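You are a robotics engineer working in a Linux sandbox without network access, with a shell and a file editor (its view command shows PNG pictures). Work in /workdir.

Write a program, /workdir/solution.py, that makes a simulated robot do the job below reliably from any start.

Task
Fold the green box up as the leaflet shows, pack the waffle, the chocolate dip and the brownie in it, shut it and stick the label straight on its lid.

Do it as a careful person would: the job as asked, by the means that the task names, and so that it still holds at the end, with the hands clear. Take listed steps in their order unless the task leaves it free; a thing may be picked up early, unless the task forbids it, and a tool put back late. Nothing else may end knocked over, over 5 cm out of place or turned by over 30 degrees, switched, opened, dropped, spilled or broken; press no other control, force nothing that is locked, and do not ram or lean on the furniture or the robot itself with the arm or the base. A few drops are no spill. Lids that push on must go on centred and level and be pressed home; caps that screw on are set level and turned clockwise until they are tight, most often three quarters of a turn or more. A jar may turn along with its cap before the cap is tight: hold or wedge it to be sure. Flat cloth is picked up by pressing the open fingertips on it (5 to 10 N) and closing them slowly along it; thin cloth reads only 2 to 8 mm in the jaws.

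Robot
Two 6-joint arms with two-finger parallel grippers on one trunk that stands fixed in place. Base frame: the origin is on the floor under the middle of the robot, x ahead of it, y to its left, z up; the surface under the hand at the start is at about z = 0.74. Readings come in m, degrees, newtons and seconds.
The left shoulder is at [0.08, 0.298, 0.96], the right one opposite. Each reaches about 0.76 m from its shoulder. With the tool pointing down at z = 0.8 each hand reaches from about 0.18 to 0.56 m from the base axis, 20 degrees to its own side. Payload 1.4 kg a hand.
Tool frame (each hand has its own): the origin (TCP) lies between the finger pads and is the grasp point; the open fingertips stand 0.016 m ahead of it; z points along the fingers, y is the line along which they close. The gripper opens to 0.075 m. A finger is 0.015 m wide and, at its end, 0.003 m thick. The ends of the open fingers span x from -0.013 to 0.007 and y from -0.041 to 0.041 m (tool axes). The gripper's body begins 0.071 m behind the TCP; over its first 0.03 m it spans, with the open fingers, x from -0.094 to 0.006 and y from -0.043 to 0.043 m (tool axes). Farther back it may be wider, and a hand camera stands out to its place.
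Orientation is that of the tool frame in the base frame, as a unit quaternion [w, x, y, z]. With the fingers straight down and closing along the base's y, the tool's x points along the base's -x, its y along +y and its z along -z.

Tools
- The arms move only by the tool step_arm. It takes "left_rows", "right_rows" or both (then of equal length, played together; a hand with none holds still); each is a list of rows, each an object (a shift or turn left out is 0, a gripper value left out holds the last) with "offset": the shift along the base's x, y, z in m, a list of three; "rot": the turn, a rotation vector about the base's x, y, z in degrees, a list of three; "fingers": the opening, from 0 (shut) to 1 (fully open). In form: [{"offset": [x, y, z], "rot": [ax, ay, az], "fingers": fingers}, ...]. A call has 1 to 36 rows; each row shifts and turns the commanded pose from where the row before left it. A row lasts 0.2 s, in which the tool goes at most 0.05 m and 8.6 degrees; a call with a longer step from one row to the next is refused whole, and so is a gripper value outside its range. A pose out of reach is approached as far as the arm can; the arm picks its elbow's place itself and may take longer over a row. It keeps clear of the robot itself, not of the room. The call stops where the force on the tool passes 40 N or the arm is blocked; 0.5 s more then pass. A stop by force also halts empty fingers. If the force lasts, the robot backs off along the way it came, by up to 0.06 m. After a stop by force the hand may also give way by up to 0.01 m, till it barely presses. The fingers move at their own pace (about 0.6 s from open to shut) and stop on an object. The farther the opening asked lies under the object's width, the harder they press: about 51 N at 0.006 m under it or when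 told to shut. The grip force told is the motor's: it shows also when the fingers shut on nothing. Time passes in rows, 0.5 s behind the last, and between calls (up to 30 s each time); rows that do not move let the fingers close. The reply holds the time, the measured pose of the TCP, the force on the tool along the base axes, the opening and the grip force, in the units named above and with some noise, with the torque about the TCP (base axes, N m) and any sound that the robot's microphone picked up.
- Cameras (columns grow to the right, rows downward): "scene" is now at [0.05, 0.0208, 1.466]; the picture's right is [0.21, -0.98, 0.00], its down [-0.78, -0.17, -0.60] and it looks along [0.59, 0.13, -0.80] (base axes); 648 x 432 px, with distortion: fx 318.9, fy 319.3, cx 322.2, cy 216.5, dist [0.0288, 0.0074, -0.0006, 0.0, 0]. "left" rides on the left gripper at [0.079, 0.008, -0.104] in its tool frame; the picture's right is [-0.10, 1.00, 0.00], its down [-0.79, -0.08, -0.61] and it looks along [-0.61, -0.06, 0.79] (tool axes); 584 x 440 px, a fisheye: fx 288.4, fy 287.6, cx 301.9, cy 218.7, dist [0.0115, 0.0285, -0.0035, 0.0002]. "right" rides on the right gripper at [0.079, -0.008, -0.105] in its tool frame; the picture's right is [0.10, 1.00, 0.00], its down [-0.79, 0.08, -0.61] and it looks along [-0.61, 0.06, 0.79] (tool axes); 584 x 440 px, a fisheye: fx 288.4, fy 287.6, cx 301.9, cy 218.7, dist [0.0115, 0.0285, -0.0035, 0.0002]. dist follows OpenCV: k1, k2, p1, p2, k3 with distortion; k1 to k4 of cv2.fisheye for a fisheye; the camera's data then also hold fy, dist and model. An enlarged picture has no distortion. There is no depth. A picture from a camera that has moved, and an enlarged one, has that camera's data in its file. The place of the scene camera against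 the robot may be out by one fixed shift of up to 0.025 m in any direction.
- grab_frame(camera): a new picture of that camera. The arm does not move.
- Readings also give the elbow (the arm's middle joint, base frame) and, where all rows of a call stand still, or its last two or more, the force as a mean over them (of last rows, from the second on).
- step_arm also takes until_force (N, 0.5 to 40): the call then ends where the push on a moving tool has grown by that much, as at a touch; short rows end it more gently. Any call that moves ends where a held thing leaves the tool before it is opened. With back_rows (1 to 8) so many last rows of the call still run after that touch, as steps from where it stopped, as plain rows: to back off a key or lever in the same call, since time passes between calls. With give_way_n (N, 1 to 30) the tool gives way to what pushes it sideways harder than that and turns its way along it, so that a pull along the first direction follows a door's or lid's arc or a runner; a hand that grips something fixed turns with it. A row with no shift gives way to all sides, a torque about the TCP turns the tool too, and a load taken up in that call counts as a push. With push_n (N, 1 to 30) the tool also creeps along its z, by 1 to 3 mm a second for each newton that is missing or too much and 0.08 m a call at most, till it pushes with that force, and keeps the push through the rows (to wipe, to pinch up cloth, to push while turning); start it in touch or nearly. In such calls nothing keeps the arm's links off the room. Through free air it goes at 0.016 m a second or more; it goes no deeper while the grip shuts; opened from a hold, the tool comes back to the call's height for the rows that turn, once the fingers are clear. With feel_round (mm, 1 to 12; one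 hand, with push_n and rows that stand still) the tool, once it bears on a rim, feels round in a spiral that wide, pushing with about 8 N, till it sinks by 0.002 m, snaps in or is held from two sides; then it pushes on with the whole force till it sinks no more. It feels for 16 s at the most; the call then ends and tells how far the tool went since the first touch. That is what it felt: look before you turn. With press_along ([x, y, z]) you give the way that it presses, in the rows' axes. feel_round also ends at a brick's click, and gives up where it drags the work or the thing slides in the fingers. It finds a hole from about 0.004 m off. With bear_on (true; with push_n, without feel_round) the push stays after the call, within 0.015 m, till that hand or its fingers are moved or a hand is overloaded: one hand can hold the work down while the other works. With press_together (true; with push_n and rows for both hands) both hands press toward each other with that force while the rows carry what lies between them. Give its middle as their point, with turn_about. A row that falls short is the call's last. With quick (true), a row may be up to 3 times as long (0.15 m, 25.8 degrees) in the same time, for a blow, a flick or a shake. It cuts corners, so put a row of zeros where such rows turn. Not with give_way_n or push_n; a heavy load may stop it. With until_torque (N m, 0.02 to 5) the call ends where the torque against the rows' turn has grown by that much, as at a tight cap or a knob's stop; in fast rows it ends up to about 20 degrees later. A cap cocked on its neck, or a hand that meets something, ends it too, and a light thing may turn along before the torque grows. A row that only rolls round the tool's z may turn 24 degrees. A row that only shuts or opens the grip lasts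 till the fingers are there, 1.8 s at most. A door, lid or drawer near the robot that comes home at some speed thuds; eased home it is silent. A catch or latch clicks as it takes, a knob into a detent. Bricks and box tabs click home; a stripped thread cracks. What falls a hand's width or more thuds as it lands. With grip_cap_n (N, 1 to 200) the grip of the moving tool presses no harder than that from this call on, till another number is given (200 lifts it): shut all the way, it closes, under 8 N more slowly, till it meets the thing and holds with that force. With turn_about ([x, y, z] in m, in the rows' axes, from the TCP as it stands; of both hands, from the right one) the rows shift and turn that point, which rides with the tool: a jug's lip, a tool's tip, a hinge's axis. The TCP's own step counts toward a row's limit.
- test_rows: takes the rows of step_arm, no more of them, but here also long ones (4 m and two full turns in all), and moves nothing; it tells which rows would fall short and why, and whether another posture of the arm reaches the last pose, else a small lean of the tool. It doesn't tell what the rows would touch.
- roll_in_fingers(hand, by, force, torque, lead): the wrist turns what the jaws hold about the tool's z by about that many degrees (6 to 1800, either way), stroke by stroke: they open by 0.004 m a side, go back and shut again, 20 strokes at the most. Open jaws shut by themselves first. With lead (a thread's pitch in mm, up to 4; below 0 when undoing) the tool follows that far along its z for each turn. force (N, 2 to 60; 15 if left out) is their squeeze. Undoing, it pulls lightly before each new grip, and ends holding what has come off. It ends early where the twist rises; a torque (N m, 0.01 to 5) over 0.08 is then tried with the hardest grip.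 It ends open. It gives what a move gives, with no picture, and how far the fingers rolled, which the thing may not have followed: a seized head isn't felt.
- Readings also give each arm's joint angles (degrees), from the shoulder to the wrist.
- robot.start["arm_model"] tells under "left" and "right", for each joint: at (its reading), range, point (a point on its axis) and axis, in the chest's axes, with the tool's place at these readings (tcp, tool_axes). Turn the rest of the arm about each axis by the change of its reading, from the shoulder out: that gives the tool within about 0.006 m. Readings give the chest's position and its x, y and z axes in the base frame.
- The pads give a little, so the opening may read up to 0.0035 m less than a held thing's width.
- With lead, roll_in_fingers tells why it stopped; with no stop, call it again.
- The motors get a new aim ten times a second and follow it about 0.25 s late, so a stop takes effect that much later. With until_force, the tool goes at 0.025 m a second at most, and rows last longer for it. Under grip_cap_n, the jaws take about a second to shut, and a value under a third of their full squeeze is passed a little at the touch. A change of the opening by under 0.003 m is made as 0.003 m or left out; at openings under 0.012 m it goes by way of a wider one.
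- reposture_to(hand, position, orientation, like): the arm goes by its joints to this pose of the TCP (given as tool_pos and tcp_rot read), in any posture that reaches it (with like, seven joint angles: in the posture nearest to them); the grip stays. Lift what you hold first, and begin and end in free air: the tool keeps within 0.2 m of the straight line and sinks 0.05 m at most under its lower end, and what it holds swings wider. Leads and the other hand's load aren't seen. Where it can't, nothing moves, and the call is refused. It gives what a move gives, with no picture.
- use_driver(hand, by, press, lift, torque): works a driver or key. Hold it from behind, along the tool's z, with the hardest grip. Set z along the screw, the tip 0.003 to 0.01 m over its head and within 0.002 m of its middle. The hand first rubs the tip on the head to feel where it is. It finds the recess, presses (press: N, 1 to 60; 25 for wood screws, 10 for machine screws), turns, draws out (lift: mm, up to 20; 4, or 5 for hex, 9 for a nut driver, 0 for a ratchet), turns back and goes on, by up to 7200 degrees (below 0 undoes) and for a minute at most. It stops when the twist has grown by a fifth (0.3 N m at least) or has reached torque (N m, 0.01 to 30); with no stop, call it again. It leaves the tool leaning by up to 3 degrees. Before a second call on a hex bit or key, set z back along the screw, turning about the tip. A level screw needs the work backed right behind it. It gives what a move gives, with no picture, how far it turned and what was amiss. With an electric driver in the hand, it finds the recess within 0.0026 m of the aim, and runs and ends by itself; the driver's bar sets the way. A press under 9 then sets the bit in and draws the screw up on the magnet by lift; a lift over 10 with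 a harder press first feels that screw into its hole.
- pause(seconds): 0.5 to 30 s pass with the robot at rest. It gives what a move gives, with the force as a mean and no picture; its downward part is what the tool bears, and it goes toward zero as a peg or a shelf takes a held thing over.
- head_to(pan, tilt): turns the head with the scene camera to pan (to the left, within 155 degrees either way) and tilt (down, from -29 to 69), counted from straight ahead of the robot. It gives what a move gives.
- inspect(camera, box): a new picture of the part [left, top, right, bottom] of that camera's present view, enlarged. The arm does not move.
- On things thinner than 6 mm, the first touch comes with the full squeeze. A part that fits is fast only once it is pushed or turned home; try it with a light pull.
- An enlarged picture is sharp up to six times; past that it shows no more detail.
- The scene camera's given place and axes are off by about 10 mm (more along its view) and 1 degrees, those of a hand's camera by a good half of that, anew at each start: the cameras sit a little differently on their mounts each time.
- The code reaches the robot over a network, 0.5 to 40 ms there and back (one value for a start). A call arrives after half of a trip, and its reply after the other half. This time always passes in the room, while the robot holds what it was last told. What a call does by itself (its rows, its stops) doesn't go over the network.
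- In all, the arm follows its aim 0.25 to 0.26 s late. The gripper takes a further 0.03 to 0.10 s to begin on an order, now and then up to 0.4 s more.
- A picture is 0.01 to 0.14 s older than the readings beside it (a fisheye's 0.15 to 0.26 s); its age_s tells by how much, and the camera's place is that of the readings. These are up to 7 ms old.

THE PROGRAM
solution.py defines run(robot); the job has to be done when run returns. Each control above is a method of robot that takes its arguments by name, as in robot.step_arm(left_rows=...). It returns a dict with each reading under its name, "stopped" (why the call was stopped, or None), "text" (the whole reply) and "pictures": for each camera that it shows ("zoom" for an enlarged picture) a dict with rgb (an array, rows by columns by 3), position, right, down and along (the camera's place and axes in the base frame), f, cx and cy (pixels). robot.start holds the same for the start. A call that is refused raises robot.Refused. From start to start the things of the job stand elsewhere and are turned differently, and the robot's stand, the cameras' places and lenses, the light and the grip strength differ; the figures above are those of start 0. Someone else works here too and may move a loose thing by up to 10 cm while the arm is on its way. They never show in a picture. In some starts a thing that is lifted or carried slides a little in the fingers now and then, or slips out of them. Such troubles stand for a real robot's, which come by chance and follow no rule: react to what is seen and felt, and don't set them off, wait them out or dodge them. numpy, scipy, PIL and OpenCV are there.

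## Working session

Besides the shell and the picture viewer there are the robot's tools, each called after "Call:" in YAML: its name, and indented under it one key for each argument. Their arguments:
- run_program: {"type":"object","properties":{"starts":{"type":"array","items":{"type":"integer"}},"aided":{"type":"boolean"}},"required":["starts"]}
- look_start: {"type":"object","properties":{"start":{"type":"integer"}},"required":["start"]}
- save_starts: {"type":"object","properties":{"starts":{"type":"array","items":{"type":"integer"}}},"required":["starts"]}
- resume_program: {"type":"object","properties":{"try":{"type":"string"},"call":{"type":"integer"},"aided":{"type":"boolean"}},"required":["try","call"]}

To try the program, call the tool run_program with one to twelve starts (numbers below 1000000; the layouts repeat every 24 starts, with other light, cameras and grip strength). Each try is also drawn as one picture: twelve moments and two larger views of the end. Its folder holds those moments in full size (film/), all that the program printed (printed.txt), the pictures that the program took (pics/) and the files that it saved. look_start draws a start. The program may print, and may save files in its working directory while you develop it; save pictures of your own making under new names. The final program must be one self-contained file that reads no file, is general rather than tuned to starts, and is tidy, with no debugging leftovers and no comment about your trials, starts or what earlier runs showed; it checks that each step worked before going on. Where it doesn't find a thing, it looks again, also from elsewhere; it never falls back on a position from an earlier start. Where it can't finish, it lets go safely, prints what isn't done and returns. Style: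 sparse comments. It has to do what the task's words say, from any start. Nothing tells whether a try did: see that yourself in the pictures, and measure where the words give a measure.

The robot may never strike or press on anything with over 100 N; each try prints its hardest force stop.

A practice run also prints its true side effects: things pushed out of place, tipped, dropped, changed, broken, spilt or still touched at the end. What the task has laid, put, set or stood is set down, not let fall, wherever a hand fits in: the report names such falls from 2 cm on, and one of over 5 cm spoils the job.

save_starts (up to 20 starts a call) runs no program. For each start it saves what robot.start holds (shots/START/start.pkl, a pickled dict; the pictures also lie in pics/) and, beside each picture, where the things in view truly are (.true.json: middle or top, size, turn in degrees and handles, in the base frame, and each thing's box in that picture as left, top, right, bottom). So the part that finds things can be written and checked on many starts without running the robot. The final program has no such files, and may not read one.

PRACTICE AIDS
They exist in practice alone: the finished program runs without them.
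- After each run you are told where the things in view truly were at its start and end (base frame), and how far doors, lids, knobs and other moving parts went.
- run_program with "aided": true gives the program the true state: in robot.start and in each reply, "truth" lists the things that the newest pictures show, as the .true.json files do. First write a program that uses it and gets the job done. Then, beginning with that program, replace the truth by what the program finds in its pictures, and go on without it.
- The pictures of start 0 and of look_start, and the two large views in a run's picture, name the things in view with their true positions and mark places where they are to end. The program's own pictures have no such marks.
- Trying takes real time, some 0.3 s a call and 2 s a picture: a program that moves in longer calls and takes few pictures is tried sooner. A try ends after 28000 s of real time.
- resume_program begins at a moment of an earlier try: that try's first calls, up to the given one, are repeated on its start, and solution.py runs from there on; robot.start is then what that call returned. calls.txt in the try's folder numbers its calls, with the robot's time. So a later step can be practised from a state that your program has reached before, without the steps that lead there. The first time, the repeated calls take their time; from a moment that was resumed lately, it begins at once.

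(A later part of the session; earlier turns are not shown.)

```bash
cd /workdir; cat tmp/mv.py; cat exp/dev.py exp/eye.py; ls runs/085_start64 | head -50; cat runs/085_start64/printed.txt | head
```

```text
exec(open('/workdir/tmp/off.py').read())
run,a,b=sys.argv[1],int(sys.argv[2]),int(sys.argv[3]); d=glob.glob('runs/%s*'%run)[0]
j=load(d+'/ck_end.pkl'); M=pickle.load(open(d+'/moves.pkl','rb'))
vs=sorted(glob.glob(d+'/v*.pkl')); v=[f for f in vs if int(os.path.basename(f)[1:4])<=a]; B=pickle.load(open(v[-1],'rb'))['B'] if v else j.B
for m in M:
    if len(m)>8 and a<=m[8]<=b:
        arm=j.left if m[0]=='left' else j.right; arm.way=m[7]; arm.strain=m[10]
        q=arm.chain.ik(m[2],m[3])[0]; T=inv(B)@arm.true_pose(q); G=inv(B)@m[9]
        tips=[apply(T,TIP+[0,s*m[11]/2,0])*1000 for s in (-1,1)]
        print(m[8],m[0][0],'tips',*np.round(tips,1)[:1+(m[11]>0.01)],'lag',np.round((apply(G,TIP)-apply(T,TIP))*1000,1),'F',np.round(B[:3,:3].T@m[4]),'q',np.round(np.degrees(q)).astype(int),m[12])
import pickle, base64, os, traceback, time, zlib
np.set_printoptions(linewidth=200, suppress=True, precision=1)
LOG = open('log.txt', 'w')
def note(*a):
    print('[%d]' % Dev.n, *[np.round(x, 2) if isinstance(x, (float, np.floating, np.ndarray)) else x for x in a], file=LOG, flush=True)
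def moved(r):
    new={t['name'].replace('green box ', ''): t for t in r.get('truth',[])}
    return ' '.join('%s=%.0f'%(SHORT[k],t['now']) for k,t in new.items() if k in SHORT and k in Dev.truth and abs(t['now']-Dev.truth[k]['now'])>0.7)
class Dev:
    n = 0
    moves = []
    job = None
    truth = {}
    known = {}
    def __init__(self, robot): self.r = robot; self.start = robot.start; self.Refused = robot.Refused
    def __getattr__(self, name):
        def call(**k):
            Dev.n += 1
            r = getattr(self.r, name)(**k)
            if r.get('stopped'): note('STOPPED', r['stopped'])
            extra = [l for l in r['text'].splitlines() if not l.startswith(('t:', 'left_', 'right_', 'chest', 'head pan', 'left joints', 'right joints', 'stops so far', 'stopped in'))]
            if name == 'step_arm' and extra: note('TEXT', *[re.sub(r' hand out of reach.*?\(row (\d+): (the arm would )?', r' r\1 ', e).replace(' degrees)', '').replace('short by ', '') for e in extra])
            if name == 'step_arm' and Dev.job is not None:
                for a in Dev.job.arms:
                    if a.hand + '_rows' in k: Dev.moves.append((a.hand, a.told.copy(), read_pose(r, a.hand), read_joints(r, a.hand), r[a.hand + '_wrist_force'], r[a.hand + '_ft_torque'], a.aim.copy(), a.way.copy(), Dev.n, a.goal.copy(), a.strain.copy(), r[a.hand + '_grip_width'], moved(r)))
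            if 'truth' in r: Dev.truth = {t['name'].replace('green box ', ''): t for t in r['truth']}; Dev.known.update({k: dict(t, call=Dev.n) for k, t in Dev.truth.items()})
            return r
        return call
def ckpt(job, name):
    r = job.robot; job.robot = None; job.reply = None
    w = job.wide; keep = {k: w.__dict__.pop(k) for k in ('rgb', 'light', 'green', 'greenness', 'warmth', 'yellowness') if k in w.__dict__}
    d = dict(job.__dict__); d['arms'] = [dict(a.__dict__, chain=a.chain.__dict__) for a in job.arms]; d.pop('left'); d.pop('right'); d['wide'] = dict(w.__dict__)
    pickle.dump((Dev.n, d), open('ck_%s.pkl' % name, 'wb')); job.robot = r; w.__dict__.update(keep)
    note('CKPT', name, 'call', Dev.n)
def restore(cls, robot, blob):
    Dev.n, d = pickle.loads(blob)
    job = cls.__new__(cls); job.__dict__.update(d); job.robot = robot; job.clicks = 0
    def mk(c, dd):
        o = c.__new__(c); o.__dict__.update(dd); return o
    job.arms = [mk(Arm, dict(dict(load=np.zeros(3), strain=np.zeros(6), contact=TIP, cargo=np.zeros((0, 3))), **dict(a, chain=mk(Chain, a['chain'])))) for a in d['arms']]; job.left, job.right = job.arms; job.wide = mk(View, d['wide'])
    return job
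SHORT = {'front wall': 'F', 'back wall': 'B', 'lid': 'lid', 'tuck flap': 'tuck'}
for s_ in ('left', 'right'):
    for a_, b_ in (('front ear', 'fe'), ('back ear', 'be'), ('outer wall', 'o'), ('wall top', 't'), ('inner wall', 'i'), ('lid wing', 'w')): SHORT[s_ + ' ' + a_] = b_ + s_[0].upper()
SHOW = []
def truth_line():
    t = Dev.truth
    if 'green box' not in t: return ''
    b = t['green box']
    return 'box %s %.0f tilt %s | ' % (b['centre'], b['yaw'], b['tilt']) + ' '.join('%s=%.0f' % (SHORT[k], t[k]['now']) for k in SHORT if k in t and abs(t[k]['now'])>0.5 and (SHORT[k] in SHOW or not SHOW))
def arm_line(job, arms=None):
    return ' '.join('%s tip %s err %s F %s g%.1f w%.0f' % (a.hand[0], np.round(apply(inv(job.B) @ a.T, TIP) * 1000, 1), np.round(job.B[:3, :3].T @ (apply(a.T, TIP) - apply(a.goal, TIP)) * 1000, 1), np.round(job.B[:3, :3].T @ a.force), a.squeeze, a.width * 1000) for a in (job.arms if arms is None else arms))
SNAPS = []
def snap(job, name, pts=None, cam=None, arms=None):
    if cam: v = job.hand_view(cam)
    else: v = job.zoom(apply(job.B, (np.array([[-200, -130, 0], [200, -130, 0], [-200, 150, 150], [200, 150, 150]]) if pts is None else np.array(pts)) / 1000))
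    im = cv2.resize(v.rgb[:, :, ::-1], (648, 436)); im = (255 * (im / 255.) ** 0.7).astype(np.uint8)
    cv2.putText(im, name, (5, 20), 0, 0.7, (0, 255, 255), 2); SNAPS.append(im)
    note(name, truth_line(), arm_line(job, arms))
    return v
def sheet():
    for k in range(0, len(SNAPS), 9):
        ims = SNAPS[k:k + 9]; ims = ims + [np.zeros_like(ims[0])] * (-len(ims) % 3)
        g = np.vstack([np.hstack(ims[i:i + 3]) for i in range(0, len(ims), 3)])
        cv2.imwrite('sheet%d.jpg' % (k // 9), cv2.resize(g, None, fx=0.8, fy=0.8, interpolation=cv2.INTER_AREA))
def run(robot):
    robot = Dev(robot); cls = globals().get('Aided', Job)
    try:
        job = restore(cls, robot, zlib.decompress(base64.b64decode(CK))) if 'CK' in globals() else cls(robot)
        Dev.job = job
        experiment(job)
    except Exception:
        note(traceback.format_exc())
    try: ckpt(job, 'end')
    except Exception: pass
    sheet(); pickle.dump(Dev.moves, open('moves.pkl', 'wb'))
def closeup(job, arm, name, point, half=22):
    v = View(job.robot.start['pictures'][arm.hand]) if False else None
    if not hasattr(job, 'fish'):
        w = job.hand_view(arm); job.fish = dict(f=w.f, c=w.c, model=w.model, dist=w.dist)
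    w = View.__new__(View); w.__dict__.update(job.fish)
    p = w.project(np.array([point]), arm.mount)[0]
    r = job.robot.inspect(camera=arm.hand, box=[int(p[0] - half * 1.5), int(p[1] - half), int(p[0] + half * 1.5), int(p[1] + half)])
    im = cv2.resize(np.asarray(r['pictures']['zoom']['rgb'])[:, :, ::-1], (648, 436)); im = (255 * (im / 255.) ** 0.6).astype(np.uint8)
    cv2.putText(im, name, (5, 20), 0, 0.7, (0, 255, 255), 2); SNAPS.append(im)
NAMES = {'front wall': 'front', 'back wall': 'back', 'lid': 'lid', 'tuck flap': 'tuck'}
for s_, c_ in (('left', 'L'), ('right', 'R')):
    for a_, b_ in (('front ear', 'fear'), ('back ear', 'bear'), ('outer wall', 'outer'), ('wall top', 'top'), ('inner wall', 'inner'), ('lid wing', 'wing')): NAMES[s_ + ' ' + a_] = b_ + c_
def true_B():
    t = Dev.truth; b = t['green box']
    P, Q = [(0, 0)], [b['centre'][:2]]
    for k, p in (('front wall', (0, -61.6)), ('back wall', (0, 61.6)), ('left outer wall', (-103.3, 0)), ('right outer wall', (103.3, 0))):
        if k in t: P.append(p); Q.append(t[k]['pivot'][:2])
    P, Q = np.array(P) / 1000, np.array(Q)
    f = least_squares(lambda x: np.r_[((P @ rz(x[2])[:2, :2].T + x[:2] - Q) * 1000).ravel(), wrap(x[2] - b['yaw'])], [*b['centre'][:2], b['yaw']]).x
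    return pose([f[0], f[1], TABLE + CARD], rz(f[2]))
def tlook(j, tag='', arms=None, pic=None):
    """dev: pose and angles from the truth"""
    if pic is None: j.scene()
    else: snap(j, tag, pic, arms=arms or [])
    if not hasattr(j, 'toff'): j.toff = j.B @ inv(true_B()); note('toff', j.toff[:3, 3] * 1000)
    if 'green box' in Dev.truth: j.B = j.toff @ true_B()
    for k, n in NAMES.items():
        if k in Dev.truth: j.angles[n] = Dev.truth[k]['now']
    if pic is None: note(tag, truth_line(), arm_line(j, arms) if arms else '')
STEPS='get_bearings survey choose_place arrange fold_left fold_right lock_sides turn_for_packing pack_food fold_wings shut_lid stick_label'.split()
TALL=[[-200,-160,0],[200,-160,0],[-190,130,260],[190,130,260]]
def things_line():
    return ' '.join('%s%s,%.0f,t%s'%(k[0],np.round(np.array(t['centre'])*1000).astype(int).tolist(),t['yaw'],t['tilt']) for k,t in Dev.truth.items() if k in ('waffle','brownie','chocolate dip','label'))
def record(j,view,tag,**more):
    Dev.k=getattr(Dev,'k',0)+1
    d=dict(tag=tag,rgb=cv2.imencode('.png',view.rgb)[1],view={k:getattr(view,k) for k in ('T','f','c','model','dist','size')},B=j.B,angles=dict(j.angles),truth=Dev.truth,known=dict(Dev.known),call=Dev.n,toff=getattr(j,'toff',np.eye(4)),arms=[(a.T,a.width,a.chain.frames(a.q)[1]) for a in j.arms],before=(j.B,dict(j.angles)),locked=set(j.locked),**more)
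    pickle.dump(d,open('v%03d_%03d.pkl'%(Dev.n,Dev.k),'wb'))
def mmxy(F): return np.round(F[:2,3]*1000).astype(int).tolist()
class Aided(Job):
    def trace(j,tag='',arm=None):
        note(tag,things_line() if tag.split(' ')[0] in 'gripped set touch pulled over laid off pinned'.split() or tag=='pushed' else truth_line(),arm_line(j,[arm]) if arm else '')
    def trace_route(j,arm,n,spare,rooms):
        if n or spare<0: note('route',arm.hand,'via',n,'spare %.0f'%(spare*1000),'least %.0f'%(rooms.min()*1000))
    def mark(j,name): ckpt(j,name)
    def trace_sight(j,view,groups,B,A,there,missing):
        err=''
        if 'green box' in Dev.truth:
            if not hasattr(j,'toff'): j.toff=j.B@inv(true_B()); note('toff',j.toff[:3,3]*1000,'%.1f'%wrap(yaw_of(j.B)-yaw_of(true_B())))
            Bt=j.toff@true_B(); e=np.r_[(B[:2,3]-Bt[:2,3])*1000,wrap(yaw_of(B)-yaw_of(Bt))]
            if np.abs(e).max()>2.2: err='ERR%s'%np.round(e).astype(int).tolist()
        T={n:Dev.truth[k]['now'] for k,n in NAMES.items() if k in Dev.truth}; S={n:SHORT[k] for k,n in NAMES.items()}
        shown=['%s=%.0f'%(S[n],A[n])+('/%.0f'%T[n] if n in T and (abs(T[n]-A[n])>3 or n in ' '.join(groups)) else '')+'!'*int(n in T and abs(T[n]-A[n])>9) for n in CREASES if n not in j.locked and (abs(A[n])>2 or abs(T.get(n,0))>9)]
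        note('look',','.join(groups),mmxy(B),'%.0f'%yaw_of(B),err,*shown,'ROCKED'*bool(A.get('rocked')),'%.0f/%.0f'%(there,missing),'' if there>40+1.5*missing else 'BAD')
        record(j,view,'look',groups=groups,after=(B,A))
    def off(j,k,F):
        if k not in Dev.truth or not hasattr(j,'toff'): return ''
        t=Dev.truth[k]; G=j.toff@pose(t['centre'],rz(t['yaw']))
        return 'e%.0f/%.0f'%(1000*np.linalg.norm(G[:2,3]-F[:2,3]),wrap(2*(yaw_of(G)-yaw_of(F)))/2*(k[0]!='c'))
    def trace_survey(j,view,label):
        note('survey',*['%s%s,%.0f %s'%(k[0],mmxy(F),yaw_of(F),j.off(k,F)) for k,F in {**j.food,**({} if label is None else {'label':label})}.items()],'packed',*[n[0] for n in j.packed])
        record(j,view,'survey')
    def trace_close(j,view,name,step,F):
        G=j.label if name=='label' else j.food[name]
        note('close',name,'%.2f'%step,np.round((F[:3,3]-G[:3,3])*1000),'%.1f'%wrap(yaw_of(F)-yaw_of(G))); record(j,view,'close '+name,guess=G)
    def trace_top(j,view,x):
        note('top %.2f'%x,things_line()); record(j,view,'top')
def experiment(j):
    j.attempt=0
    try:
        for name in STEPS[STEPS.index(globals().get('FROM','get_bearings')):STEPS.index(globals().get('TO','stick_label'))+1]:
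            note('==',name,'cpu %.0f'%time.process_time()); getattr(j,name)(); ckpt(j,name)
        note('DONE')
    except Trouble as e: note('TROUBLE',e,traceback.format_exc().splitlines()[-7::2][:3])
    if j.B is not None: snap(j,'end',TALL,arms=[]); note('things',things_line())
calls.txt
ck_arrange.pkl
ck_choose_place.pkl
ck_clasped.pkl
ck_end.pkl
ck_fold_left.pkl
ck_fold_right.pkl
ck_fold_wings.pkl
ck_free.pkl
ck_get_bearings.pkl
ck_lock_sides.pkl
ck_pack_food.pkl
ck_right.pkl
ck_shut_lid.pkl
ck_stick_label.pkl
ck_survey.pkl
ck_turn_for_packing.pkl
ck_wall20.pkl
film
film.png
log.txt
moves.pkl
pics
printed.txt
sheet0.jpg
solution.py
v043_001.pkl
v044_002.pkl
v045_003.pkl
v047_004.pkl
v074_005.pkl
v075_006.pkl
v091_007.pkl
v092_008.pkl
v105_009.pkl
v106_010.pkl
v119_011.pkl
v120_012.pkl
v134_013.pkl
v135_014.pkl
v147_015.pkl
v148_016.pkl
v160_017.pkl
v161_018.pkl
v173_019.pkl
v174_020.pkl
v185_021.pkl
v186_022.pkl
v192_023.pkl
v205_024.pkl
```

```bash
cd /workdir; for s in 64 65 67 68 69 70 71 72 73 74 75; do echo "== $s"; grep -E "gripped|set down|close |touch|pulled|pushed \[|pushed w|STOPPED" runs/085_start$s/log.txt | grep -vE "label" | sed -E 's/ tip \[[^]]*\]//; s/l\[[0-9, ]*\],[-0-9]*,t[0-9]*//' | cut -c1-190 | head -${N:-14}; done 2>&1 | head -150
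```

```text
== 64
[47] close waffle 0.71 [ 2.  8. -5.] 0.9
[57] STOPPED stopped in row 3 (left hand): the held thing left the tool; the commanded pose is now the measured one
[58] gripped waffle w[567, 346, 749],-28,t0 c[375, 432, 748],8,t0 b[316, 316, 748],173,t0 l[313, -264, 815],-103,t0 l err [ 2.8 -1.3 -4.7] F [-1.  0.  2.] g3.3 w48
[70] set down w[581, 360, 757],-29,t0 c[375, 432, 748],8,t0 b[316, 316, 748],173,t0 l[313, -264, 815],-103,t0 l err [-0.   0.5  1. ] F [-1.  1. -1.] g3.7 w48
[82] STOPPED stopped in row 3 (left hand): the force on the tool passed its limit at 40 N (the readings are from after the stop); the commanded pose is now the measured one
[125] STOPPED stopped in row 6 (left hand): the force on the tool passed its limit at 40 N (the readings are from after the stop); the commanded pose is now the measured one
[476] close waffle 0.73 [ 3.  8. -5.] 0.8
[492] STOPPED stopped in row 3 (left hand): the held thing left the tool; the commanded pose is now the measured one
[493] gripped waffle w[583, 358, 751],-29,t1 c[375, 432, 748],8,t0 b[316, 316, 748],173,t0 l[313, -264, 815],-103,t0 l err [ 1.5 -0.6  1.5] F [-3. -5.  0.] g1.0 w49
[507] set down w[483, 38, 760],-68,t18 c[375, 432, 748],8,t0 b[316, 316, 748],173,t0 l[313, -264, 815],-103,t0 l err [ 1.  -0.8  0.6] F [-0.  0.  0.] g1.3 w49
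[510] pushed w[485, 39, 752],-67,t0 c[375, 432, 748],8,t0 b[316, 316, 748],173,t0 l[313, -264, 815],-103,t0 l err [-3.3 -1.5 -4.9] F [ 3.  1. -0.] g0.1 w50
[521] close chocolate dip 0.79 [-1.  6. -5.] 1.4
[531] gripped chocolate dip w[485, 39, 752],-67,t0 c[375, 430, 749],8,t0 b[316, 316, 748],173,t0 l[313, -264, 815],-103,t0 l err [-0.2 -0.5 -0.4] F [ 2. -0.  1.] g6.1 w51
[551] set down w[486, 39, 752],-66,t0 c[460, -25, 755],7,t5 b[316, 316, 748],173,t0 l[313, -264, 815],-103,t0 l err [-0.1 -1.1 -1.2] F [-5. -3.  0.] g5.9 w51
== 65
[47] close waffle 0.77 [4. 8. 0.] -0.2
[63] STOPPED stopped in row 3 (left hand): the held thing left the tool; the commanded pose is now the measured one
[64] gripped waffle w[575, 285, 749],77,t0 c[322, 403, 748],96,t0 b[450, 238, 748],65,t0 l[484, -410, 815],-121,t0 l err [-1.1  2.6  2.3] F [ 3. -3.  1.] g4.9 w48
[78] set down w[572, 323, 749],78,t0 c[322, 403, 748],96,t0 b[450, 238, 748],65,t0 l[484, -410, 815],-121,t0 l err [-0.8 -0.4  4.1] F [ 1. -3.  3.] g5.2 w48
[85] close brownie 0.86 [ 2.  6. -2.] 1.3
[95] STOPPED stopped in row 3 (left hand): the held thing left the tool; the commanded pose is now the measured one
[96] gripped brownie w[572, 323, 749],78,t0 c[322, 403, 748],96,t0 b[451, 237, 748],65,t0 l[484, -410, 815],-121,t0 l err [-0.7  1.1  0.5] F [-0.  1. -2.] g3.2 w39
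[103] set down w[572, 323, 749],78,t0 c[322, 403, 748],96,t0 b[415, 362, 748],63,t0 l[484, -410, 815],-121,t0 l err [0.2 0.2 1.1] F [ 2. -3.  2.] g3.6 w39
[110] close brownie 0.84 [ 1. 10.  1.] 0.5
[120] gripped brownie w[572, 323, 749],78,t0 c[322, 403, 748],96,t0 b[419, 359, 748],63,t0 l[484, -410, 815],-121,t0 l err [-3.9  2.3  2.8] F [ 0. -0. -0.] g2.7 w40
[128] set down w[572, 323, 749],78,t0 c[322, 403, 748],96,t0 b[416, 358, 748],63,t0 l[484, -410, 815],-121,t0 l err [-0.8  1.2 -0.1] F [ 4. -3.  4.] g3.0 w40
[135] close brownie 0.85 [ 1. 10.  1.] 0.4
[144] STOPPED stopped in row 3 (left hand): the held thing left the tool; the commanded pose is now the measured one
[145] gripped brownie w[572, 323, 749],78,t0 c[322, 403, 748],96,t0 b[416, 358, 748],63,t0 l[484, -410, 815],-121,t0 l err [ 0.8 -0.4  0.2] F [-3.  3. -1.] g3.1 w39
== 67
[47] close chocolate dip 0.88 [ 4.  5. -7.] -1.8
[57] gripped chocolate dip w[627, 272, 749],133,t0 c[495, 286, 749],62,t0 b[396, 412, 748],42,t0 l[522, -446, 815],-98,t0 l err [-0.3  1.1  0.3] F [-1. -1.  4.] g7.0 w51
[65] set down w[627, 272, 749],133,t0 c[497, 375, 749],63,t0 b[396, 412, 748],42,t0 l[522, -446, 815],-98,t0 l err [ 0.2 -1.1 -1.1] F [ 1. -1.  1.] g7.2 w51
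[72] close waffle 0.66 [ 2.  4. -4.] 5.0
[86] STOPPED stopped in row 3 (left hand): the held thing left the tool; the commanded pose is now the measured one
[87] gripped waffle w[629, 272, 749],133,t0 c[497, 375, 748],63,t0 b[396, 412, 748],42,t0 l[522, -446, 815],-98,t0 l err [0.5 1.2 2. ] F [ 3. -4.  1.] g0.5 w49
[94] close waffle 0.51 [ 7. 10. -5.] 1.1
[111] gripped waffle w[631, 273, 749],133,t0 c[497, 375, 748],63,t0 b[396, 412, 748],42,t0 l[522, -446, 815],-98,t0 l err [ 1.2 -0.5 -4.1] F [ 4. -6.  1.] g1.3 w48
[348] STOPPED stopped in row 2 (right hand): the held thing left the tool; the commanded pose is now the measured one
[454] close waffle 0.55 [ 6.  8. -5.] -0.2
[459] close waffle 0.58 [ 8. 11. -6.] 0.0
[464] close waffle 0.52 [ 8.  8. -7.] -1.8
[469] close waffle 0.55 [ 6.  8. -6.] -0.5
[474] close waffle 0.53 [ 9. 10. -6.] -0.2
== 68
[47] close brownie 0.83 [-1.  6. -3.] -0.1
[56] STOPPED stopped in row 3 (left hand): the held thing left the tool; the commanded pose is now the measured one
[57] gripped brownie w[603, 291, 749],-44,t0 c[418, 469, 748],-27,t0 b[407, 345, 748],54,t0 l[425, -359, 815],-114,t0 l err [-0.9 -0.4  1.1] F [ 1. -1. -1.] g1.4 w39
[66] set down w[603, 291, 749],-44,t0 c[418, 469, 748],-27,t0 b[410, 373, 748],54,t0 l[425, -359, 815],-114,t0 l err [ 0.1 -1.9  0.6] F [-0. -0.  2.] g1.1 w39
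[132] STOPPED stopped in row 6 (right hand): the force on the tool passed its limit at 40 N (the readings are from after the stop); the commanded pose is now the measured one
[439] close waffle 0.67 [ 0.  4. -3.] 1.3
[456] STOPPED stopped in row 3 (left hand): the held thing left the tool; the commanded pose is now the measured one
[457] gripped waffle w[611, 292, 753],-45,t1 c[418, 469, 748],-27,t0 b[410, 373, 748],54,t0 l[425, -359, 815],-114,t0 l err [2.8 7.6 4.7] F [-1. -6.  2.] g4.3 w48
[470] set down w[488, 48, 759],-69,t18 c[418, 469, 748],-27,t0 b[410, 373, 748],54,t0 l[425, -359, 815],-114,t0 l err [-0.7 -0.1 -0.8] F [-3. -3.  1.] g4.5 w48
[473] pushed w[494, 48, 752],-70,t0 c[418, 469, 748],-27,t0 b[410, 373, 748],54,t0 l[425, -359, 815],-114,t0 l err [ 0.1  2.2 -4. ] F [ 3.  2. -1.] g0.1 w49
[484] close chocolate dip 0.81 [-0.  6. -1.] 1.1
[494] gripped chocolate dip w[494, 48, 752],-70,t0 c[419, 469, 749],-27,t0 b[410, 373, 748],54,t0 l[425, -359, 815],-114,t0 l err [-0.8  3.1  2.6] F [-0.  2. -0.] g7.3 w51
[511] set down w[494, 48, 752],-70,t0 c[463, -20, 758],-31,t7 b[410, 373, 748],54,t0 l[425, -359, 815],-114,t0 l err [1.2 0.4 0.2] F [-5. -3. -0.] g7.9 w51
[522] close brownie 0.62 [-8.  8. -2.] -0.2
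== 69
[47] close waffle 0.75 [7. 4. 1.] -1.8
[64] STOPPED stopped in row 3 (left hand): the held thing left the tool; the commanded pose is now the measured one
[65] gripped waffle w[587, 228, 749],52,t0 c[644, 346, 748],47,t0 b[511, 361, 748],21,t0 l[632, -367, 815],-75,t0 l err [-1.  -1.2 -3. ] F [ 1. -2.  0.] g2.5 w49
[73] set down w[432, 403, 749],54,t0 c[644, 346, 748],47,t0 b[511, 361, 748],21,t0 l[632, -367, 815],-75,t0 l err [-1.4 -1.3  0.4] F [ 0. -4.  4.] g2.3 w49
[391] close waffle 0.79 [-1.  6.  1.] -0.6
[404] STOPPED stopped in row 3 (left hand): the held thing left the tool; the commanded pose is now the measured one
[405] gripped waffle w[436, 401, 749],54,t0 c[644, 346, 748],47,t0 b[511, 361, 748],21,t0 l[632, -367, 815],-75,t0 l err [-0.6  8.1  3. ] F [1. 2. 3.] g2.7 w49
[416] set down w[500, 47, 759],-67,t18 c[644, 346, 748],47,t0 b[511, 361, 748],21,t0 l[632, -367, 815],-75,t0 l err [-0.5 -0.5 -0.6] F [-4. -4.  1.] g2.1 w49
[419] pushed w[502, 48, 752],-67,t0 c[644, 346, 748],47,t0 b[511, 361, 748],21,t0 l[632, -367, 815],-75,t0 l err [-4.5 -0.5 -7. ] F [ 4.  3. -1.] g0.1 w50
[430] close chocolate dip 0.69 [14.  3.  2.] 0.5
[435] close chocolate dip 0.65 [15.  4.  2.] -1.6
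[440] close chocolate dip 0.72 [13.  4.  1.] 0.2
[445] close chocolate dip 0.67 [16.  4.  3.] 0.2
[450] close chocolate dip 0.72 [13.  3.  1.] -1.3
== 70
[47] close brownie 0.78 [-3. 10. -5.] -0.4
[55] STOPPED stopped in row 3 (left hand): the held thing left the tool; the commanded pose is now the measured one
[56] gripped brownie w[585, 254, 749],130,t0 c[430, 383, 748],-61,t0 b[334, 295, 748],-67,t0 l[341, -365, 815],-90,t0 l err [-1.1  0.6  1.9] F [-0. -1. -1.] g4.8 w37
[70] close brownie 0.79 [-3. 10. -5.] -0.5
[82] STOPPED stopped in row 3 (left hand): the held thing left the tool; the commanded pose is now the measured one
[83] gripped brownie w[585, 254, 749],130,t0 c[430, 383, 748],-61,t0 b[336, 295, 748],-67,t0 l[341, -365, 815],-90,t0 l err [-0.5  1.5  2.1] F [-1. -1. -2.] g0.7 w40
[90] close brownie 0.52 [-2. 11. -5.] -0.0
[100] gripped brownie w[585, 254, 749],130,t0 c[430, 383, 748],-61,t0 b[336, 296, 748],-66,t0 l[341, -365, 815],-90,t0 l err [-1.2  2.2  2.1] F [-1. -1. -1.] g0.0 w39
[107] close brownie 0.52 [-3. 11. -5.] -0.4
[116] gripped brownie w[585, 254, 749],130,t0 c[430, 383, 748],-61,t0 b[336, 296, 748],-66,t0 l[341, -365, 815],-90,t0 l err [-1.1 -0.6  0.5] F [-0. -1.  0.] g0.7 w40
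[123] close brownie 0.55 [ -2.  16. -18.] 0.2
[132] gripped brownie w[585, 254, 749],130,t0 c[430, 383, 748],-61,t0 b[338, 296, 748],-65,t0 l[341, -365, 815],-90,t0 l err [-0.7  1.   2.2] F [-0. -1. -1.] g1.5 w38
[142] set down w[585, 254, 749],130,t0 c[430, 383, 748],-61,t0 b[316, 283, 748],-66,t1 l[341, -365, 815],-90,t0 l err [ 0.4 -0.9 -0.6] F [-2.  0. -2.] g0.5 w38
[149] close waffle 0.64 [ 5. 12. -1.] 1.3
== 71
[47] close brownie 0.80 [ 4.  7. -2.] -0.8
[55] STOPPED stopped in row 3 (left hand): the held thing left the tool; the commanded pose is now the measured one
[56] gripped brownie w[723, 314, 749],55,t0 c[428, 489, 748],120,t0 b[464, 334, 748],28,t0 l[384, -311, 815],-74,t0 l err [-0.7  0.1  0.5] F [-0.  1. -2.] g3.4 w39
[67] set down w[723, 314, 749],55,t0 c[428, 489, 748],120,t0 b[438, 386, 748],29,t0 l[384, -311, 815],-74,t0 l err [-0.4  0.1  1.7] F [ 0. -1.  5.] g4.6 w39
[161] close brownie 0.81 [4. 8. 0.] -1.0
[176] STOPPED stopped in row 3 (left hand): the held thing left the tool; the commanded pose is now the measured one
[177] gripped brownie w[723, 314, 749],55,t0 c[428, 489, 748],120,t0 b[437, 385, 749],29,t1 l[384, -311, 815],-74,t0 l err [ 1.5 -1.9  1.8] F [ 0.  4. -1.] g4.4 w39
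[192] set down w[723, 314, 749],55,t0 c[428, 489, 748],120,t0 b[375, 385, 748],29,t0 l[384, -311, 815],-74,t0 l err [ 1.  -3.2  0.9] F [ 0. -0.  8.] g4.5 w39
[199] close waffle 0.54 [4. 2. 2.] 0.8
[203] touch w[725, 314, 749],55,t0 c[428, 489, 748],120,t0 b[375, 385, 748],29,t0 l[384, -311, 815],-74,t0 l err [ 0.2 -1.3  3.5] F [ 0. -0.  2.] g0.1 w0
[205] pulled w[542, 362, 748],54,t0 c[428, 489, 748],120,t0 b[375, 385, 748],29,t0 l[384, -311, 815],-74,t0 l err [-0.3 -2.3  0. ] F [-0.  3.  2.] g0.1 w0
[211] close waffle 0.80 [ 3.  3. -2.] 0.1
[224] STOPPED stopped in row 3 (left hand): the held thing left the tool; the commanded pose is now the measured one
[225] gripped waffle w[533, 363, 749],53,t0 c[428, 489, 748],120,t0 b[375, 385, 748],29,t0 l[384, -311, 815],-74,t0 l err [ 0.7 -4.4 -0.4] F [-0.  0. -1.] g1.6 w49
== 72
[47] close waffle 0.78 [-1.  9.  1.] 0.1
[58] STOPPED stopped in row 3 (left hand): the held thing left the tool; the commanded pose is now the measured one
[59] gripped waffle w[460, 405, 750],128,t0 c[320, 573, 748],-28,t0 b[336, 398, 748],170,t0 l[402, -283, 815],-84,t0 l err [-1.   2.2  2.3] F [-0. -1.  0.] g2.7 w48
[72] set down w[442, 438, 749],128,t0 c[320, 573, 748],-28,t0 b[336, 398, 748],170,t0 l[402, -283, 815],-84,t0 l err [ 1.6 -1.3  0.4] F [0. 0. 9.] g1.8 w48
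[343] STOPPED stopped in row 4 (left hand): the held thing left the tool; the commanded pose is now the measured one
[386] close waffle 0.77 [-3.  8.  2.] -2.8
[401] STOPPED stopped in row 3 (left hand): the held thing left the tool; the commanded pose is now the measured one
[402] gripped waffle w[444, 438, 750],129,t1 c[320, 573, 748],-28,t0 b[336, 398, 748],170,t0 l[402, -283, 815],-84,t0 l err [0.4 3.5 4.4] F [-0. -4.  1.] g2.1 w49
[418] set down w[498, 40, 762],-67,t19 c[320, 573, 748],-28,t0 b[336, 398, 748],170,t0 l[402, -283, 815],-84,t0 l err [ 0.3  0.1 -0.1] F [-4. -2.  1.] g1.5 w49
[421] pushed w[500, 41, 752],-66,t0 c[320, 573, 748],-28,t0 b[336, 398, 748],170,t0 l[402, -283, 815],-84,t0 l err [-5.2 -0.1 -8.8] F [ 4.  2. -1.] g0.0 w50
[432] close chocolate dip 0.78 [-3.  9.  5.] 0.4
[445] gripped chocolate dip w[500, 41, 752],-66,t0 c[319, 575, 749],-28,t0 b[336, 398, 748],170,t0 l[402, -283, 815],-84,t0 l err [-6.   5.3  0.9] F [ 2. -3.  2.] g8.0 w51
[456] set down w[496, 38, 752],-67,t0 c[467, -29, 763],-53,t20 b[336, 398, 748],170,t0 l[402, -283, 815],-84,t0 l err [ 0.6 -1.  -0.4] F [-6. -3.  1.] g5.0 w52
[467] close brownie 0.80 [-2.  8. -0.] 1.8
== 73
[47] close chocolate dip 0.88 [ 2.  5. -3.] -2.1
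[55] gripped chocolate dip w[518, 432, 749],133,t0 c[341, 303, 749],6,t0 b[260, 512, 748],-56,t0 l[467, -302, 815],-122,t0 l err [0.6 0.5 1.2] F [ 0. -0.  1.] g7.2 w51
[63] set down w[518, 432, 749],133,t0 c[321, 291, 750],8,t0 b[260, 512, 748],-56,t0 l[467, -302, 815],-122,t0 l err [ 0.1 -0.2  0.8] F [0. 0. 2.] g7.1 w51
[96] close brownie 0.85 [-2. 10. -2.] 0.3
[106] STOPPED stopped in row 3 (left hand): the held thing left the tool; the commanded pose is now the measured one
[107] gripped brownie w[518, 432, 749],133,t0 c[322, 291, 748],8,t0 b[259, 512, 748],-56,t0 l[467, -302, 815],-122,t0 l err [ 1.3 -1.2  0.1] F [-2.  2. -2.] g2.6 w39
[117] set down w[518, 432, 749],133,t0 c[322, 291, 748],8,t0 b[302, 507, 748],-56,t0 l[467, -302, 815],-122,t0 l err [ 0.7 -1.   0.1] F [ 2. -3.  4.] g3.0 w39
== 74
[47] close brownie 0.85 [ 3.  1. -2.] 0.1
[60] gripped brownie w[737, 215, 749],39,t0 c[379, 241, 748],-14,t0 b[620, 247, 748],57,t0 l[387, -423, 815],-121,t0 l err [ 0.1  0.1 -2.3] F [-0. -1. -0.] g2.4 w40
[69] set down w[737, 215, 749],39,t0 c[379, 241, 748],-14,t0 b[601, 287, 749],57,t1 l[387, -423, 815],-121,t0 l err [-0.5 -1.4 -1. ] F [ 0. -0.  1.] g3.2 w40
[76] close chocolate dip 0.80 [ 3.  1. -3.] 0.5
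[88] gripped chocolate dip w[737, 215, 749],39,t0 c[379, 240, 749],-14,t0 b[602, 287, 748],57,t0 l[387, -423, 815],-121,t0 l err [-1.2 -4.9 -0.8] F [0. 2. 0.] g6.8 w51
[97] set down w[737, 215, 749],39,t0 c[424, 366, 749],-15,t1 b[602, 287, 748],57,t0 l[387, -423, 815],-121,t0 l err [ 0.6 -1.1  1. ] F [ 0. -0.  0.] g6.3 w51
[128] close chocolate dip 0.79 [ 3.  2. -3.] -1.2
[137] gripped chocolate dip w[737, 215, 749],39,t0 c[425, 366, 749],-15,t0 b[602, 287, 748],57,t0 l[387, -423, 815],-121,t0 l err [-0.5  0.4  0.4] F [ 0.  1. -0.] g6.0 w51
[146] set down w[737, 215, 749],39,t0 c[400, 407, 749],-14,t0 b[602, 287, 748],57,t0 l[387, -423, 815],-121,t0 l err [0.9 0.2 0.9] F [1. 0. 3.] g6.7 w51
[153] close brownie 0.79 [8. 3. 2.] 0.0
[168] close brownie 0.79 [ 2.  3. -6.] 0.0
[173] STOPPED stopped in row 3 (left hand): the held thing left the tool; the commanded pose is now the measured one
[174] gripped brownie w[737, 215, 749],39,t0 c[400, 407, 748],-14,t0 b[606, 288, 761],57,t1 l[387, -423, 815],-121,t0 l err [ 0.1  6.1 13.2] F [ 0. -4. -0.] g4.5 w38
[184] set down w[737, 215, 749],39,t0 c[400, 407, 748],-14,t0 b[483, 465, 748],56,t0 l[387, -423, 815],-121,t0 l err [0.5 0.4 1.9] F [-1. -1.  6.] g5.1 w38
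== 75
[47] close chocolate dip 0.89 [ 2.  5. -2.] 2.5
[55] gripped chocolate dip w[607, 261, 749],-84,t0 c[375, 327, 749],-84,t0 b[274, 312, 748],22,t0 l[316, -376, 815],-101,t0 l err [1.  0.3 0.4] F [0. 2. 1.] g2.0 w51
[64] set down w[607, 261, 749],-84,t0 c[364, 348, 749],-86,t0 b[274, 312, 748],22,t0 l[316, -376, 815],-101,t0 l err [-0.4 -0.6 -0.6] F [-1.  3. -0.] g2.9 w51
[71] close waffle 0.26 [  1. -11.  -2.] -3.6
[114] close waffle 0.70 [-0.  1. -1.] -4.0
[117] touch w[599, 338, 748],-84,t0 c[363, 348, 748],-86,t0 b[274, 312, 748],22,t0 l[316, -376, 815],-101,t0 l err [ 0.5 -2.8 -3. ] F [-1.  0.  4.] g41.8 w0
```

```bash
cd /workdir; cat exp/grip.py; python3 tmp/mv.py 085_start70 48 60 | cut -c1-120; grep -A3 -B3 -n "^ *5[4-6][: ]" runs/085_start70/calls.txt | head -20 | cut -c1-200; cat src/52_watch.py
```

```text
def experiment(j):
    j.attempt=0; j.get_bearings(); j.survey(); j.choose_place(); arm=j.left
    mode=int(round(j.robot.start['left_tool_pos'][0]*1e4))%2; note('MODE',mode)
    for name in FOOD:
        G=next(j.grasps(name),None)
        if G is None: note('no grasp',name); continue
        j.take_up(name,G); T=j.food[name]@G
        j.trace('gripped up',arm)
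        if not len(arm.cargo): j.park([arm]); continue
        j.go({arm:raised(T,0.003)},step=0.006); j.grip(arm,1.0); arm.cargo=arm.cargo[:0]; out=[]
        for k in range(14):
            j.send({arm:[(arm.told,span(name,G)*YIELD[name]/OPEN*mode)]*3},grip_cap_n=GENTLE); a=(arm.width,arm.squeeze)
            j.send({arm:[(arm.told,span(name,G)*YIELD[name]/OPEN*mode)]*3},grip_cap_n=GENTLE)
            out.append('%.1f/%.1f>%.1f/%.1f'%(a[0]*1000,a[1],arm.width*1000,arm.squeeze)); j.grip(arm,1.0)
        note(name,span(name,G),*out)
        j.go({arm:raised(T,0.05)},step=0.012); j.grip(arm,0.6,grip_cap_n=GENTLE); note('empty',arm.width*1000,arm.squeeze)
        j.park([arm],1.0)
48 l tips [ -84.1 -329.9   23.3] [  -9.7 -339.6   25.1] lag [-6.7  1.   3.2] F [1. 1. 1.] q [ -9  16 138  27  89 104] 
49 l tips [ -93.1 -327.4   27.8] [ -18.9 -338.3   27. ] lag [ 2.4 -0.9  0. ] F [ 1. -0. -2.] q [ -9  15 137  26  89 103]
50 l tips [ -91.7 -328.1   28.1] [ -17.4 -338.7   27.7] lag [ 0.9 -0.4 -0.5] F [ 0. -1. -2.] q [ -9  15 137  27  89 103]
51 l tips [ -85.9 -330.7    1.8] [ -11.6 -341.1    2.7] lag [-4.9  2.1  3.1] F [-0. -1.  2.] q [ -9  20 139  21  89 104]
52 l tips [ -91.  -328.6    4.1] [ -16.7 -338.9    4.3] lag [ 0.2 -0.   1.2] F [-0.  0. -1.] q [ -9  20 139  21  89 104]
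53 l tips [ -88.3 -329.6   -1.9] [ -14.2 -339.9   -1.5] lag [-2.4  1.  -1.9] F [ 1. -2. 11.] q [ -9  21 139  19  89 104]
54 l tips [ -90.5 -328.8    0.4] [ -16.2 -339.1    0.6] lag [-0.3  0.2  0.8] F [-0.  1. -2.] q [ -9  21 139  20  89 104]
55 l tips [ -73.  -331.     2.8] [ -36.3 -336.1    2.9] lag [ 1.  -0.2 -1.5] F [-0. -1. -1.] q [ -9  20 138  21  89 104]
56 l tips [ -73.  -330.6    3.2] [ -36.4 -335.7    3.2] lag [ 1.1 -0.6 -1.9] F [-0. -1. -1.] q [ -9  20 138  21  89 104]
56 r tips [442.9 303.1 232.1] [380.3 261.7 232.8] lag [ 0.3 -0.5  0.7] F [ 0. -2. -1.] q [-41   4  98  78  90 -15] 
57 l tips [ -73.8 -330.4   32.9] [ -34.4 -335.8   32.9] lag [ 0.4 -0.7 -1.6] F [ 0.  0. -2.] q [ -9  14 137  28  89 104]
58 l tips [ -50.5 -333.6   37. ] [ -11.1 -339.    37.3] lag [-3.   2.1  1.2] F [-1. -0. -2.] q [ -8  10 142  28  89 105]
59 l tips [ -53.9 -330.7   38.9] [ -14.4 -335.3   38.7] lag [ 0.4 -1.1 -0.4] F [-1. -0. -1.] q [ -7   9 141  28  89 107]
60 l tips [ -55.6 -330.    40. ] [ -16.  -334.4   39.6] lag [ 1.6 -0.8 -1. ] F [-2. -0. -1.] q [ -7   9 141  28  89 107]
51-51 66.8 s step_arm
52-52 67.7 s step_arm
53-53 69.2 s step_arm
54:54 70.1 s step_arm
55:55 73.4 s step_arm
56:56 74.7 s step_arm
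57-57 76.6 s step_arm
58-58 77.5 s step_arm
59-59 78.4 s step_arm
# ---------------------------------------------------------------- keeping track of things

MOVES_WITH = {"front": ["front", "fearL", "fearR"], "outerL": ["outerL topL"], "outerR": ["outerR topR"], "lid": ["lid tuck"]}


class Watcher(Cell):
    def hidden(self, view):
        """Where the arms, or food in the box, may cover the box in a scene picture."""
        centres, radii = [], []
        for arm in self.arms:
            T, P = arm.T, arm.chain.frames(arm.q)[1]
            centres += [apply(T, np.r_[HULL[:, :3], np.linspace(mm(0, 0, -135), mm(75, 0, -112), 5)]),
                        np.linspace(P[4], P[3], 3), np.linspace(P[3], P[2], 9), np.linspace(P[2], P[1], 9)]
            radii += [HULL[:, 3] + 0.012, [0.022] * 5, [0.075] * 3, [0.06] * 18]
        mask = balls_mask(view, np.concatenate(centres), np.concatenate(radii))
        if "front" in self.locked:
            cv2.fillConvexPoly(mask, cv2.convexHull(view.project(apply(self.B, mm(*product((-92, 92), (-45, 52), (10, 66))))).astype(np.int32)), 1)
        return mask

    def sight(self, groups):
        """Fits the box to an enlarged picture of it; False if too little of it shows where it should."""
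        room = apply(self.B, mm(*product((-200, 200), (-160,), (0,)), *product((-190, 190), (130,), (156,))))
        view = self.zoom(np.r_[box_points(self.B, self.angles), room], 8)
        B, angles, there, missing = Sighting(view, self.hidden(view)).fit(self.B, self.angles, groups, self.locked | self.flat)
        self.trace_sight(view, groups, B, angles, there, missing)
        if there > 40 + 1.5 * missing:
            self.B, self.angles = B, angles
            return True
        return False

    def look(self, *creases):
        """Finds the box's place and shape anew, after these creases have been worked on."""
        groups = [group for name in creases for group in MOVES_WITH.get(name, [name])]
        self.flat -= {*" ".join(groups).split()}
        if self.sight(groups):
            return
        for _ in range(2):
            view, before = self.scene(), self.B
            self.B = Sighting(view, self.hidden(view)).locate(self.B, self.angles, 45, range(-60, 61, 5))
            if self.sight(groups):
                return
            self.B = before
            self.park([arm for arm in self.arms if not arm.load.any()])
        raise Trouble("the box can't be made out")

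    def get_bearings(self):
        self.calibrate()
        B = self.B
        self.look()
        if gap(B, self.B)[0] < 0.006:
            self.correct_scene(B @ inv(self.B))
            self.B = B
        self.table_front = table_edge(self.wide, 0, np.arange(0.45, 0.15, -0.003), np.arange(-0.4, 0.5, 0.01))
        self.table_left = table_edge(self.wide, 1, np.arange(0.45, 0.8, 0.003), np.arange(0.4, 0.75, 0.01))
        note("table", self.table_front, self.table_left)

    def on_table(self, P):
        return (P[..., 0] > self.table_front) & (P[..., 0] < 0.9) & (P[..., 1] < self.table_left) & (P[..., 1] > -0.58)

    def views(self):
        """Scene pictures: the usual one first, then, if more are asked for, with the head turned."""
        yield self.scene()
        try:
            for pan in (25, -25):
                self.robot.head_to(pan=pan, tilt=HEAD_TILT - 5)
                yield self.scene()
        finally:
            self.robot.head_to(pan=self.pan, tilt=HEAD_TILT)

    def survey(self):
        """Finds the box, the label on its feeder, and the food outside the box; hidden food keeps its last place."""
        def outside(P):
            return self.on_table(P) & ((distance(self.B, mm(206, 123), P) > 0.01) | ("front" not in self.locked))

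        self.look()
        food, label = {}, None
        for view in self.views():
            food = {**find_food(view, outside), **food}
            label = find_label(view, self.on_table) if label is None else label
            if label is not None and {*food, *self.packed} == {*FOOD}:
                break
        self.food = {name: F for name, F in self.food.items() if name not in self.packed} | food
        self.packed -= {*food}
        self.trace_survey(view, label)
        if label is None:
            raise Trouble("the label is not to be seen on its feeder")
        self.label, self.feeder = label, label @ inv(LABEL_ON_FEEDER)

    def own_fingers(self, arm, view):
        mask = np.zeros(view.light.shape, np.uint8)
        for s in (-1, 1):
            pixels = view.project(apply(arm.T, (FINGER + [0, arm.width / 2, 0]) * [1, s, 1]))
            cv2.fillConvexPoly(mask, cv2.convexHull(pixels.astype(np.int32)), 1)
        return cv2.dilate(mask, square(13))

    def look_closely(self, name):
        """Places this food anew, as the left hand's camera sees it; False if it isn't there."""
        view = self.hand_view(self.left)
        step, F = MARKS[name].fit(view, food_layer(view, name), self.food[name], self.own_fingers(self.left, view))
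        self.trace_close(view, name, step, F)
        if step < 0.35 or gap(F, self.food[name])[0] > 0.025:
            del self.food[name]
            return False
        self.food[name] = raised(F, TABLE - F[2, 3])
        return True

    def look_at_label(self, arm):
        view = self.hand_view(arm)
        step, F = MARKS["label"].fit(view, paper_layer(view, self.label[:3, 3]), self.label, self.own_fingers(arm, view))
        self.trace_close(view, "label", step, F)
        if step < 0.33 or gap(F, self.label)[0] > 0.025:
            return False
        self.label = F
        return True

    def look_at_top(self):
        return self.zoom(apply(self.B, mm(*product((-130, 130), (-80, 80), (0, 70)))))

    def filled(self):
        """The area of the open box's floor that shows covered."""
        view = self.look_at_top()
        pixels = view.project(apply(self.B, patch(mm(176, 76), 0.002) + mm(0, 12, 17)))
        area = 0.176 * 0.076 * np.mean(view.sample(view.greenness, pixels) < 0.08)
        self.trace_top(view, area * 1e4)
        return area

    def label_on_lid(self):
        view, mark = self.look_at_top(), MARKS["label"]
        layer = between(view.greenness, 0.2, 0.08)
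        match, F = find_shape(view, layer, self.B[2, 3] + LID_TOP, mark.patches, yaw_of(self.B) + np.arange(-90, 90, 5),
                              lambda P: distance(self.B, mm(150, 80), P) < 0)
        if match > 0.45:
            self.label = mark.fit(view, layer, raised(F, CARD + LID_TOP))[1]
        self.trace_top(view, match)
        return match > 0.45
```

```bash
cd /workdir; for s in 0 1 2 3 4 5 6 7 8 9 10 11; do [ -f runs/084_start$s/log.txt ] && (echo "== $s"; grep -E "MODE|\] (waffle|brownie) " runs/084_start$s/log.txt | sed -E 's/>[0-9.]+\/[0-9.]+//g' | cut -c1-170); done; ls runs | grep 084
```

```text
== 0
[45] MODE 0
[103] waffle 0.06 48.7/4.8 48.4/3.5 48.4/3.9 48.7/4.0 47.7/4.4 48.3/4.1 48.4/3.9 48.4/3.4 48.4/4.7 48.4/3.6 48.4/4.2 48.4/4.2 47.7/4.4 47.7/4.9
== 1
[45] MODE 1
[107] waffle 0.06 48.5/4.3 48.1/4.0 48.1/4.3 48.1/4.7 48.1/4.0 48.1/4.0 48.5/4.4 48.5/4.0 48.5/4.2 48.5/4.8 48.5/4.6 48.5/4.1 48.5/4.9 48.5/4.7
[230] brownie 0.04 40.0/3.1 40.0/3.3 40.0/3.2 40.0/3.0 40.0/2.7 38.1/4.2 40.0/3.0 40.0/3.3 40.0/3.3 40.0/4.0 40.0/2.9 40.0/3.0 40.0/3.4 40.0/3.5
== 4
[45] MODE 0
[102] waffle 0.06 47.5/4.7 47.5/4.5 47.8/6.2 47.5/4.6 47.5/5.1 48.3/3.9 48.6/4.2 48.3/4.1 48.6/4.2 48.6/4.0 48.6/4.6 48.3/3.8 48.6/4.0 47.5/4.4
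[226] brownie 0.06 55.6/4.7 57.2/3.4 55.6/7.3 57.2/2.5 58.3/2.4 58.3/1.9 57.0/2.7 57.2/2.5 56.4/3.1 58.1/2.6 57.0/2.3 57.0/2.0 58.3/2.5 57.0/3.0
== 8
[45] MODE 1
== 9
[45] MODE 1
[174] brownie 0.04 38.0/3.6 36.8/5.4 38.0/3.4 39.2/3.3 36.8/5.4 38.0/3.6 38.0/3.4 36.8/4.9 36.8/4.9 39.2/3.2 36.8/5.2 37.2/7.0 38.0/3.4 37.2/6.2
== 11
[45] MODE 0
[105] waffle 0.06 47.3/4.5 48.3/4.4 48.3/4.3 48.3/3.8 48.6/3.3 48.3/3.7 48.3/4.0 48.3/3.9 48.6/5.3 48.3/3.8 48.3/3.5 48.3/4.2 48.3/4.6 48.6/5.0
[229] brownie 0.04 39.9/2.6 39.9/2.8 38.1/4.9 39.9/3.1 38.1/5.0 40.3/2.3 39.9/3.1 40.3/2.9 39.9/3.2 39.9/2.9 38.1/4.6 40.3/2.6 39.9/2.8 39.9/3.3
084_start0
084_start1
084_start11
084_start4
084_start8
084_start9
```

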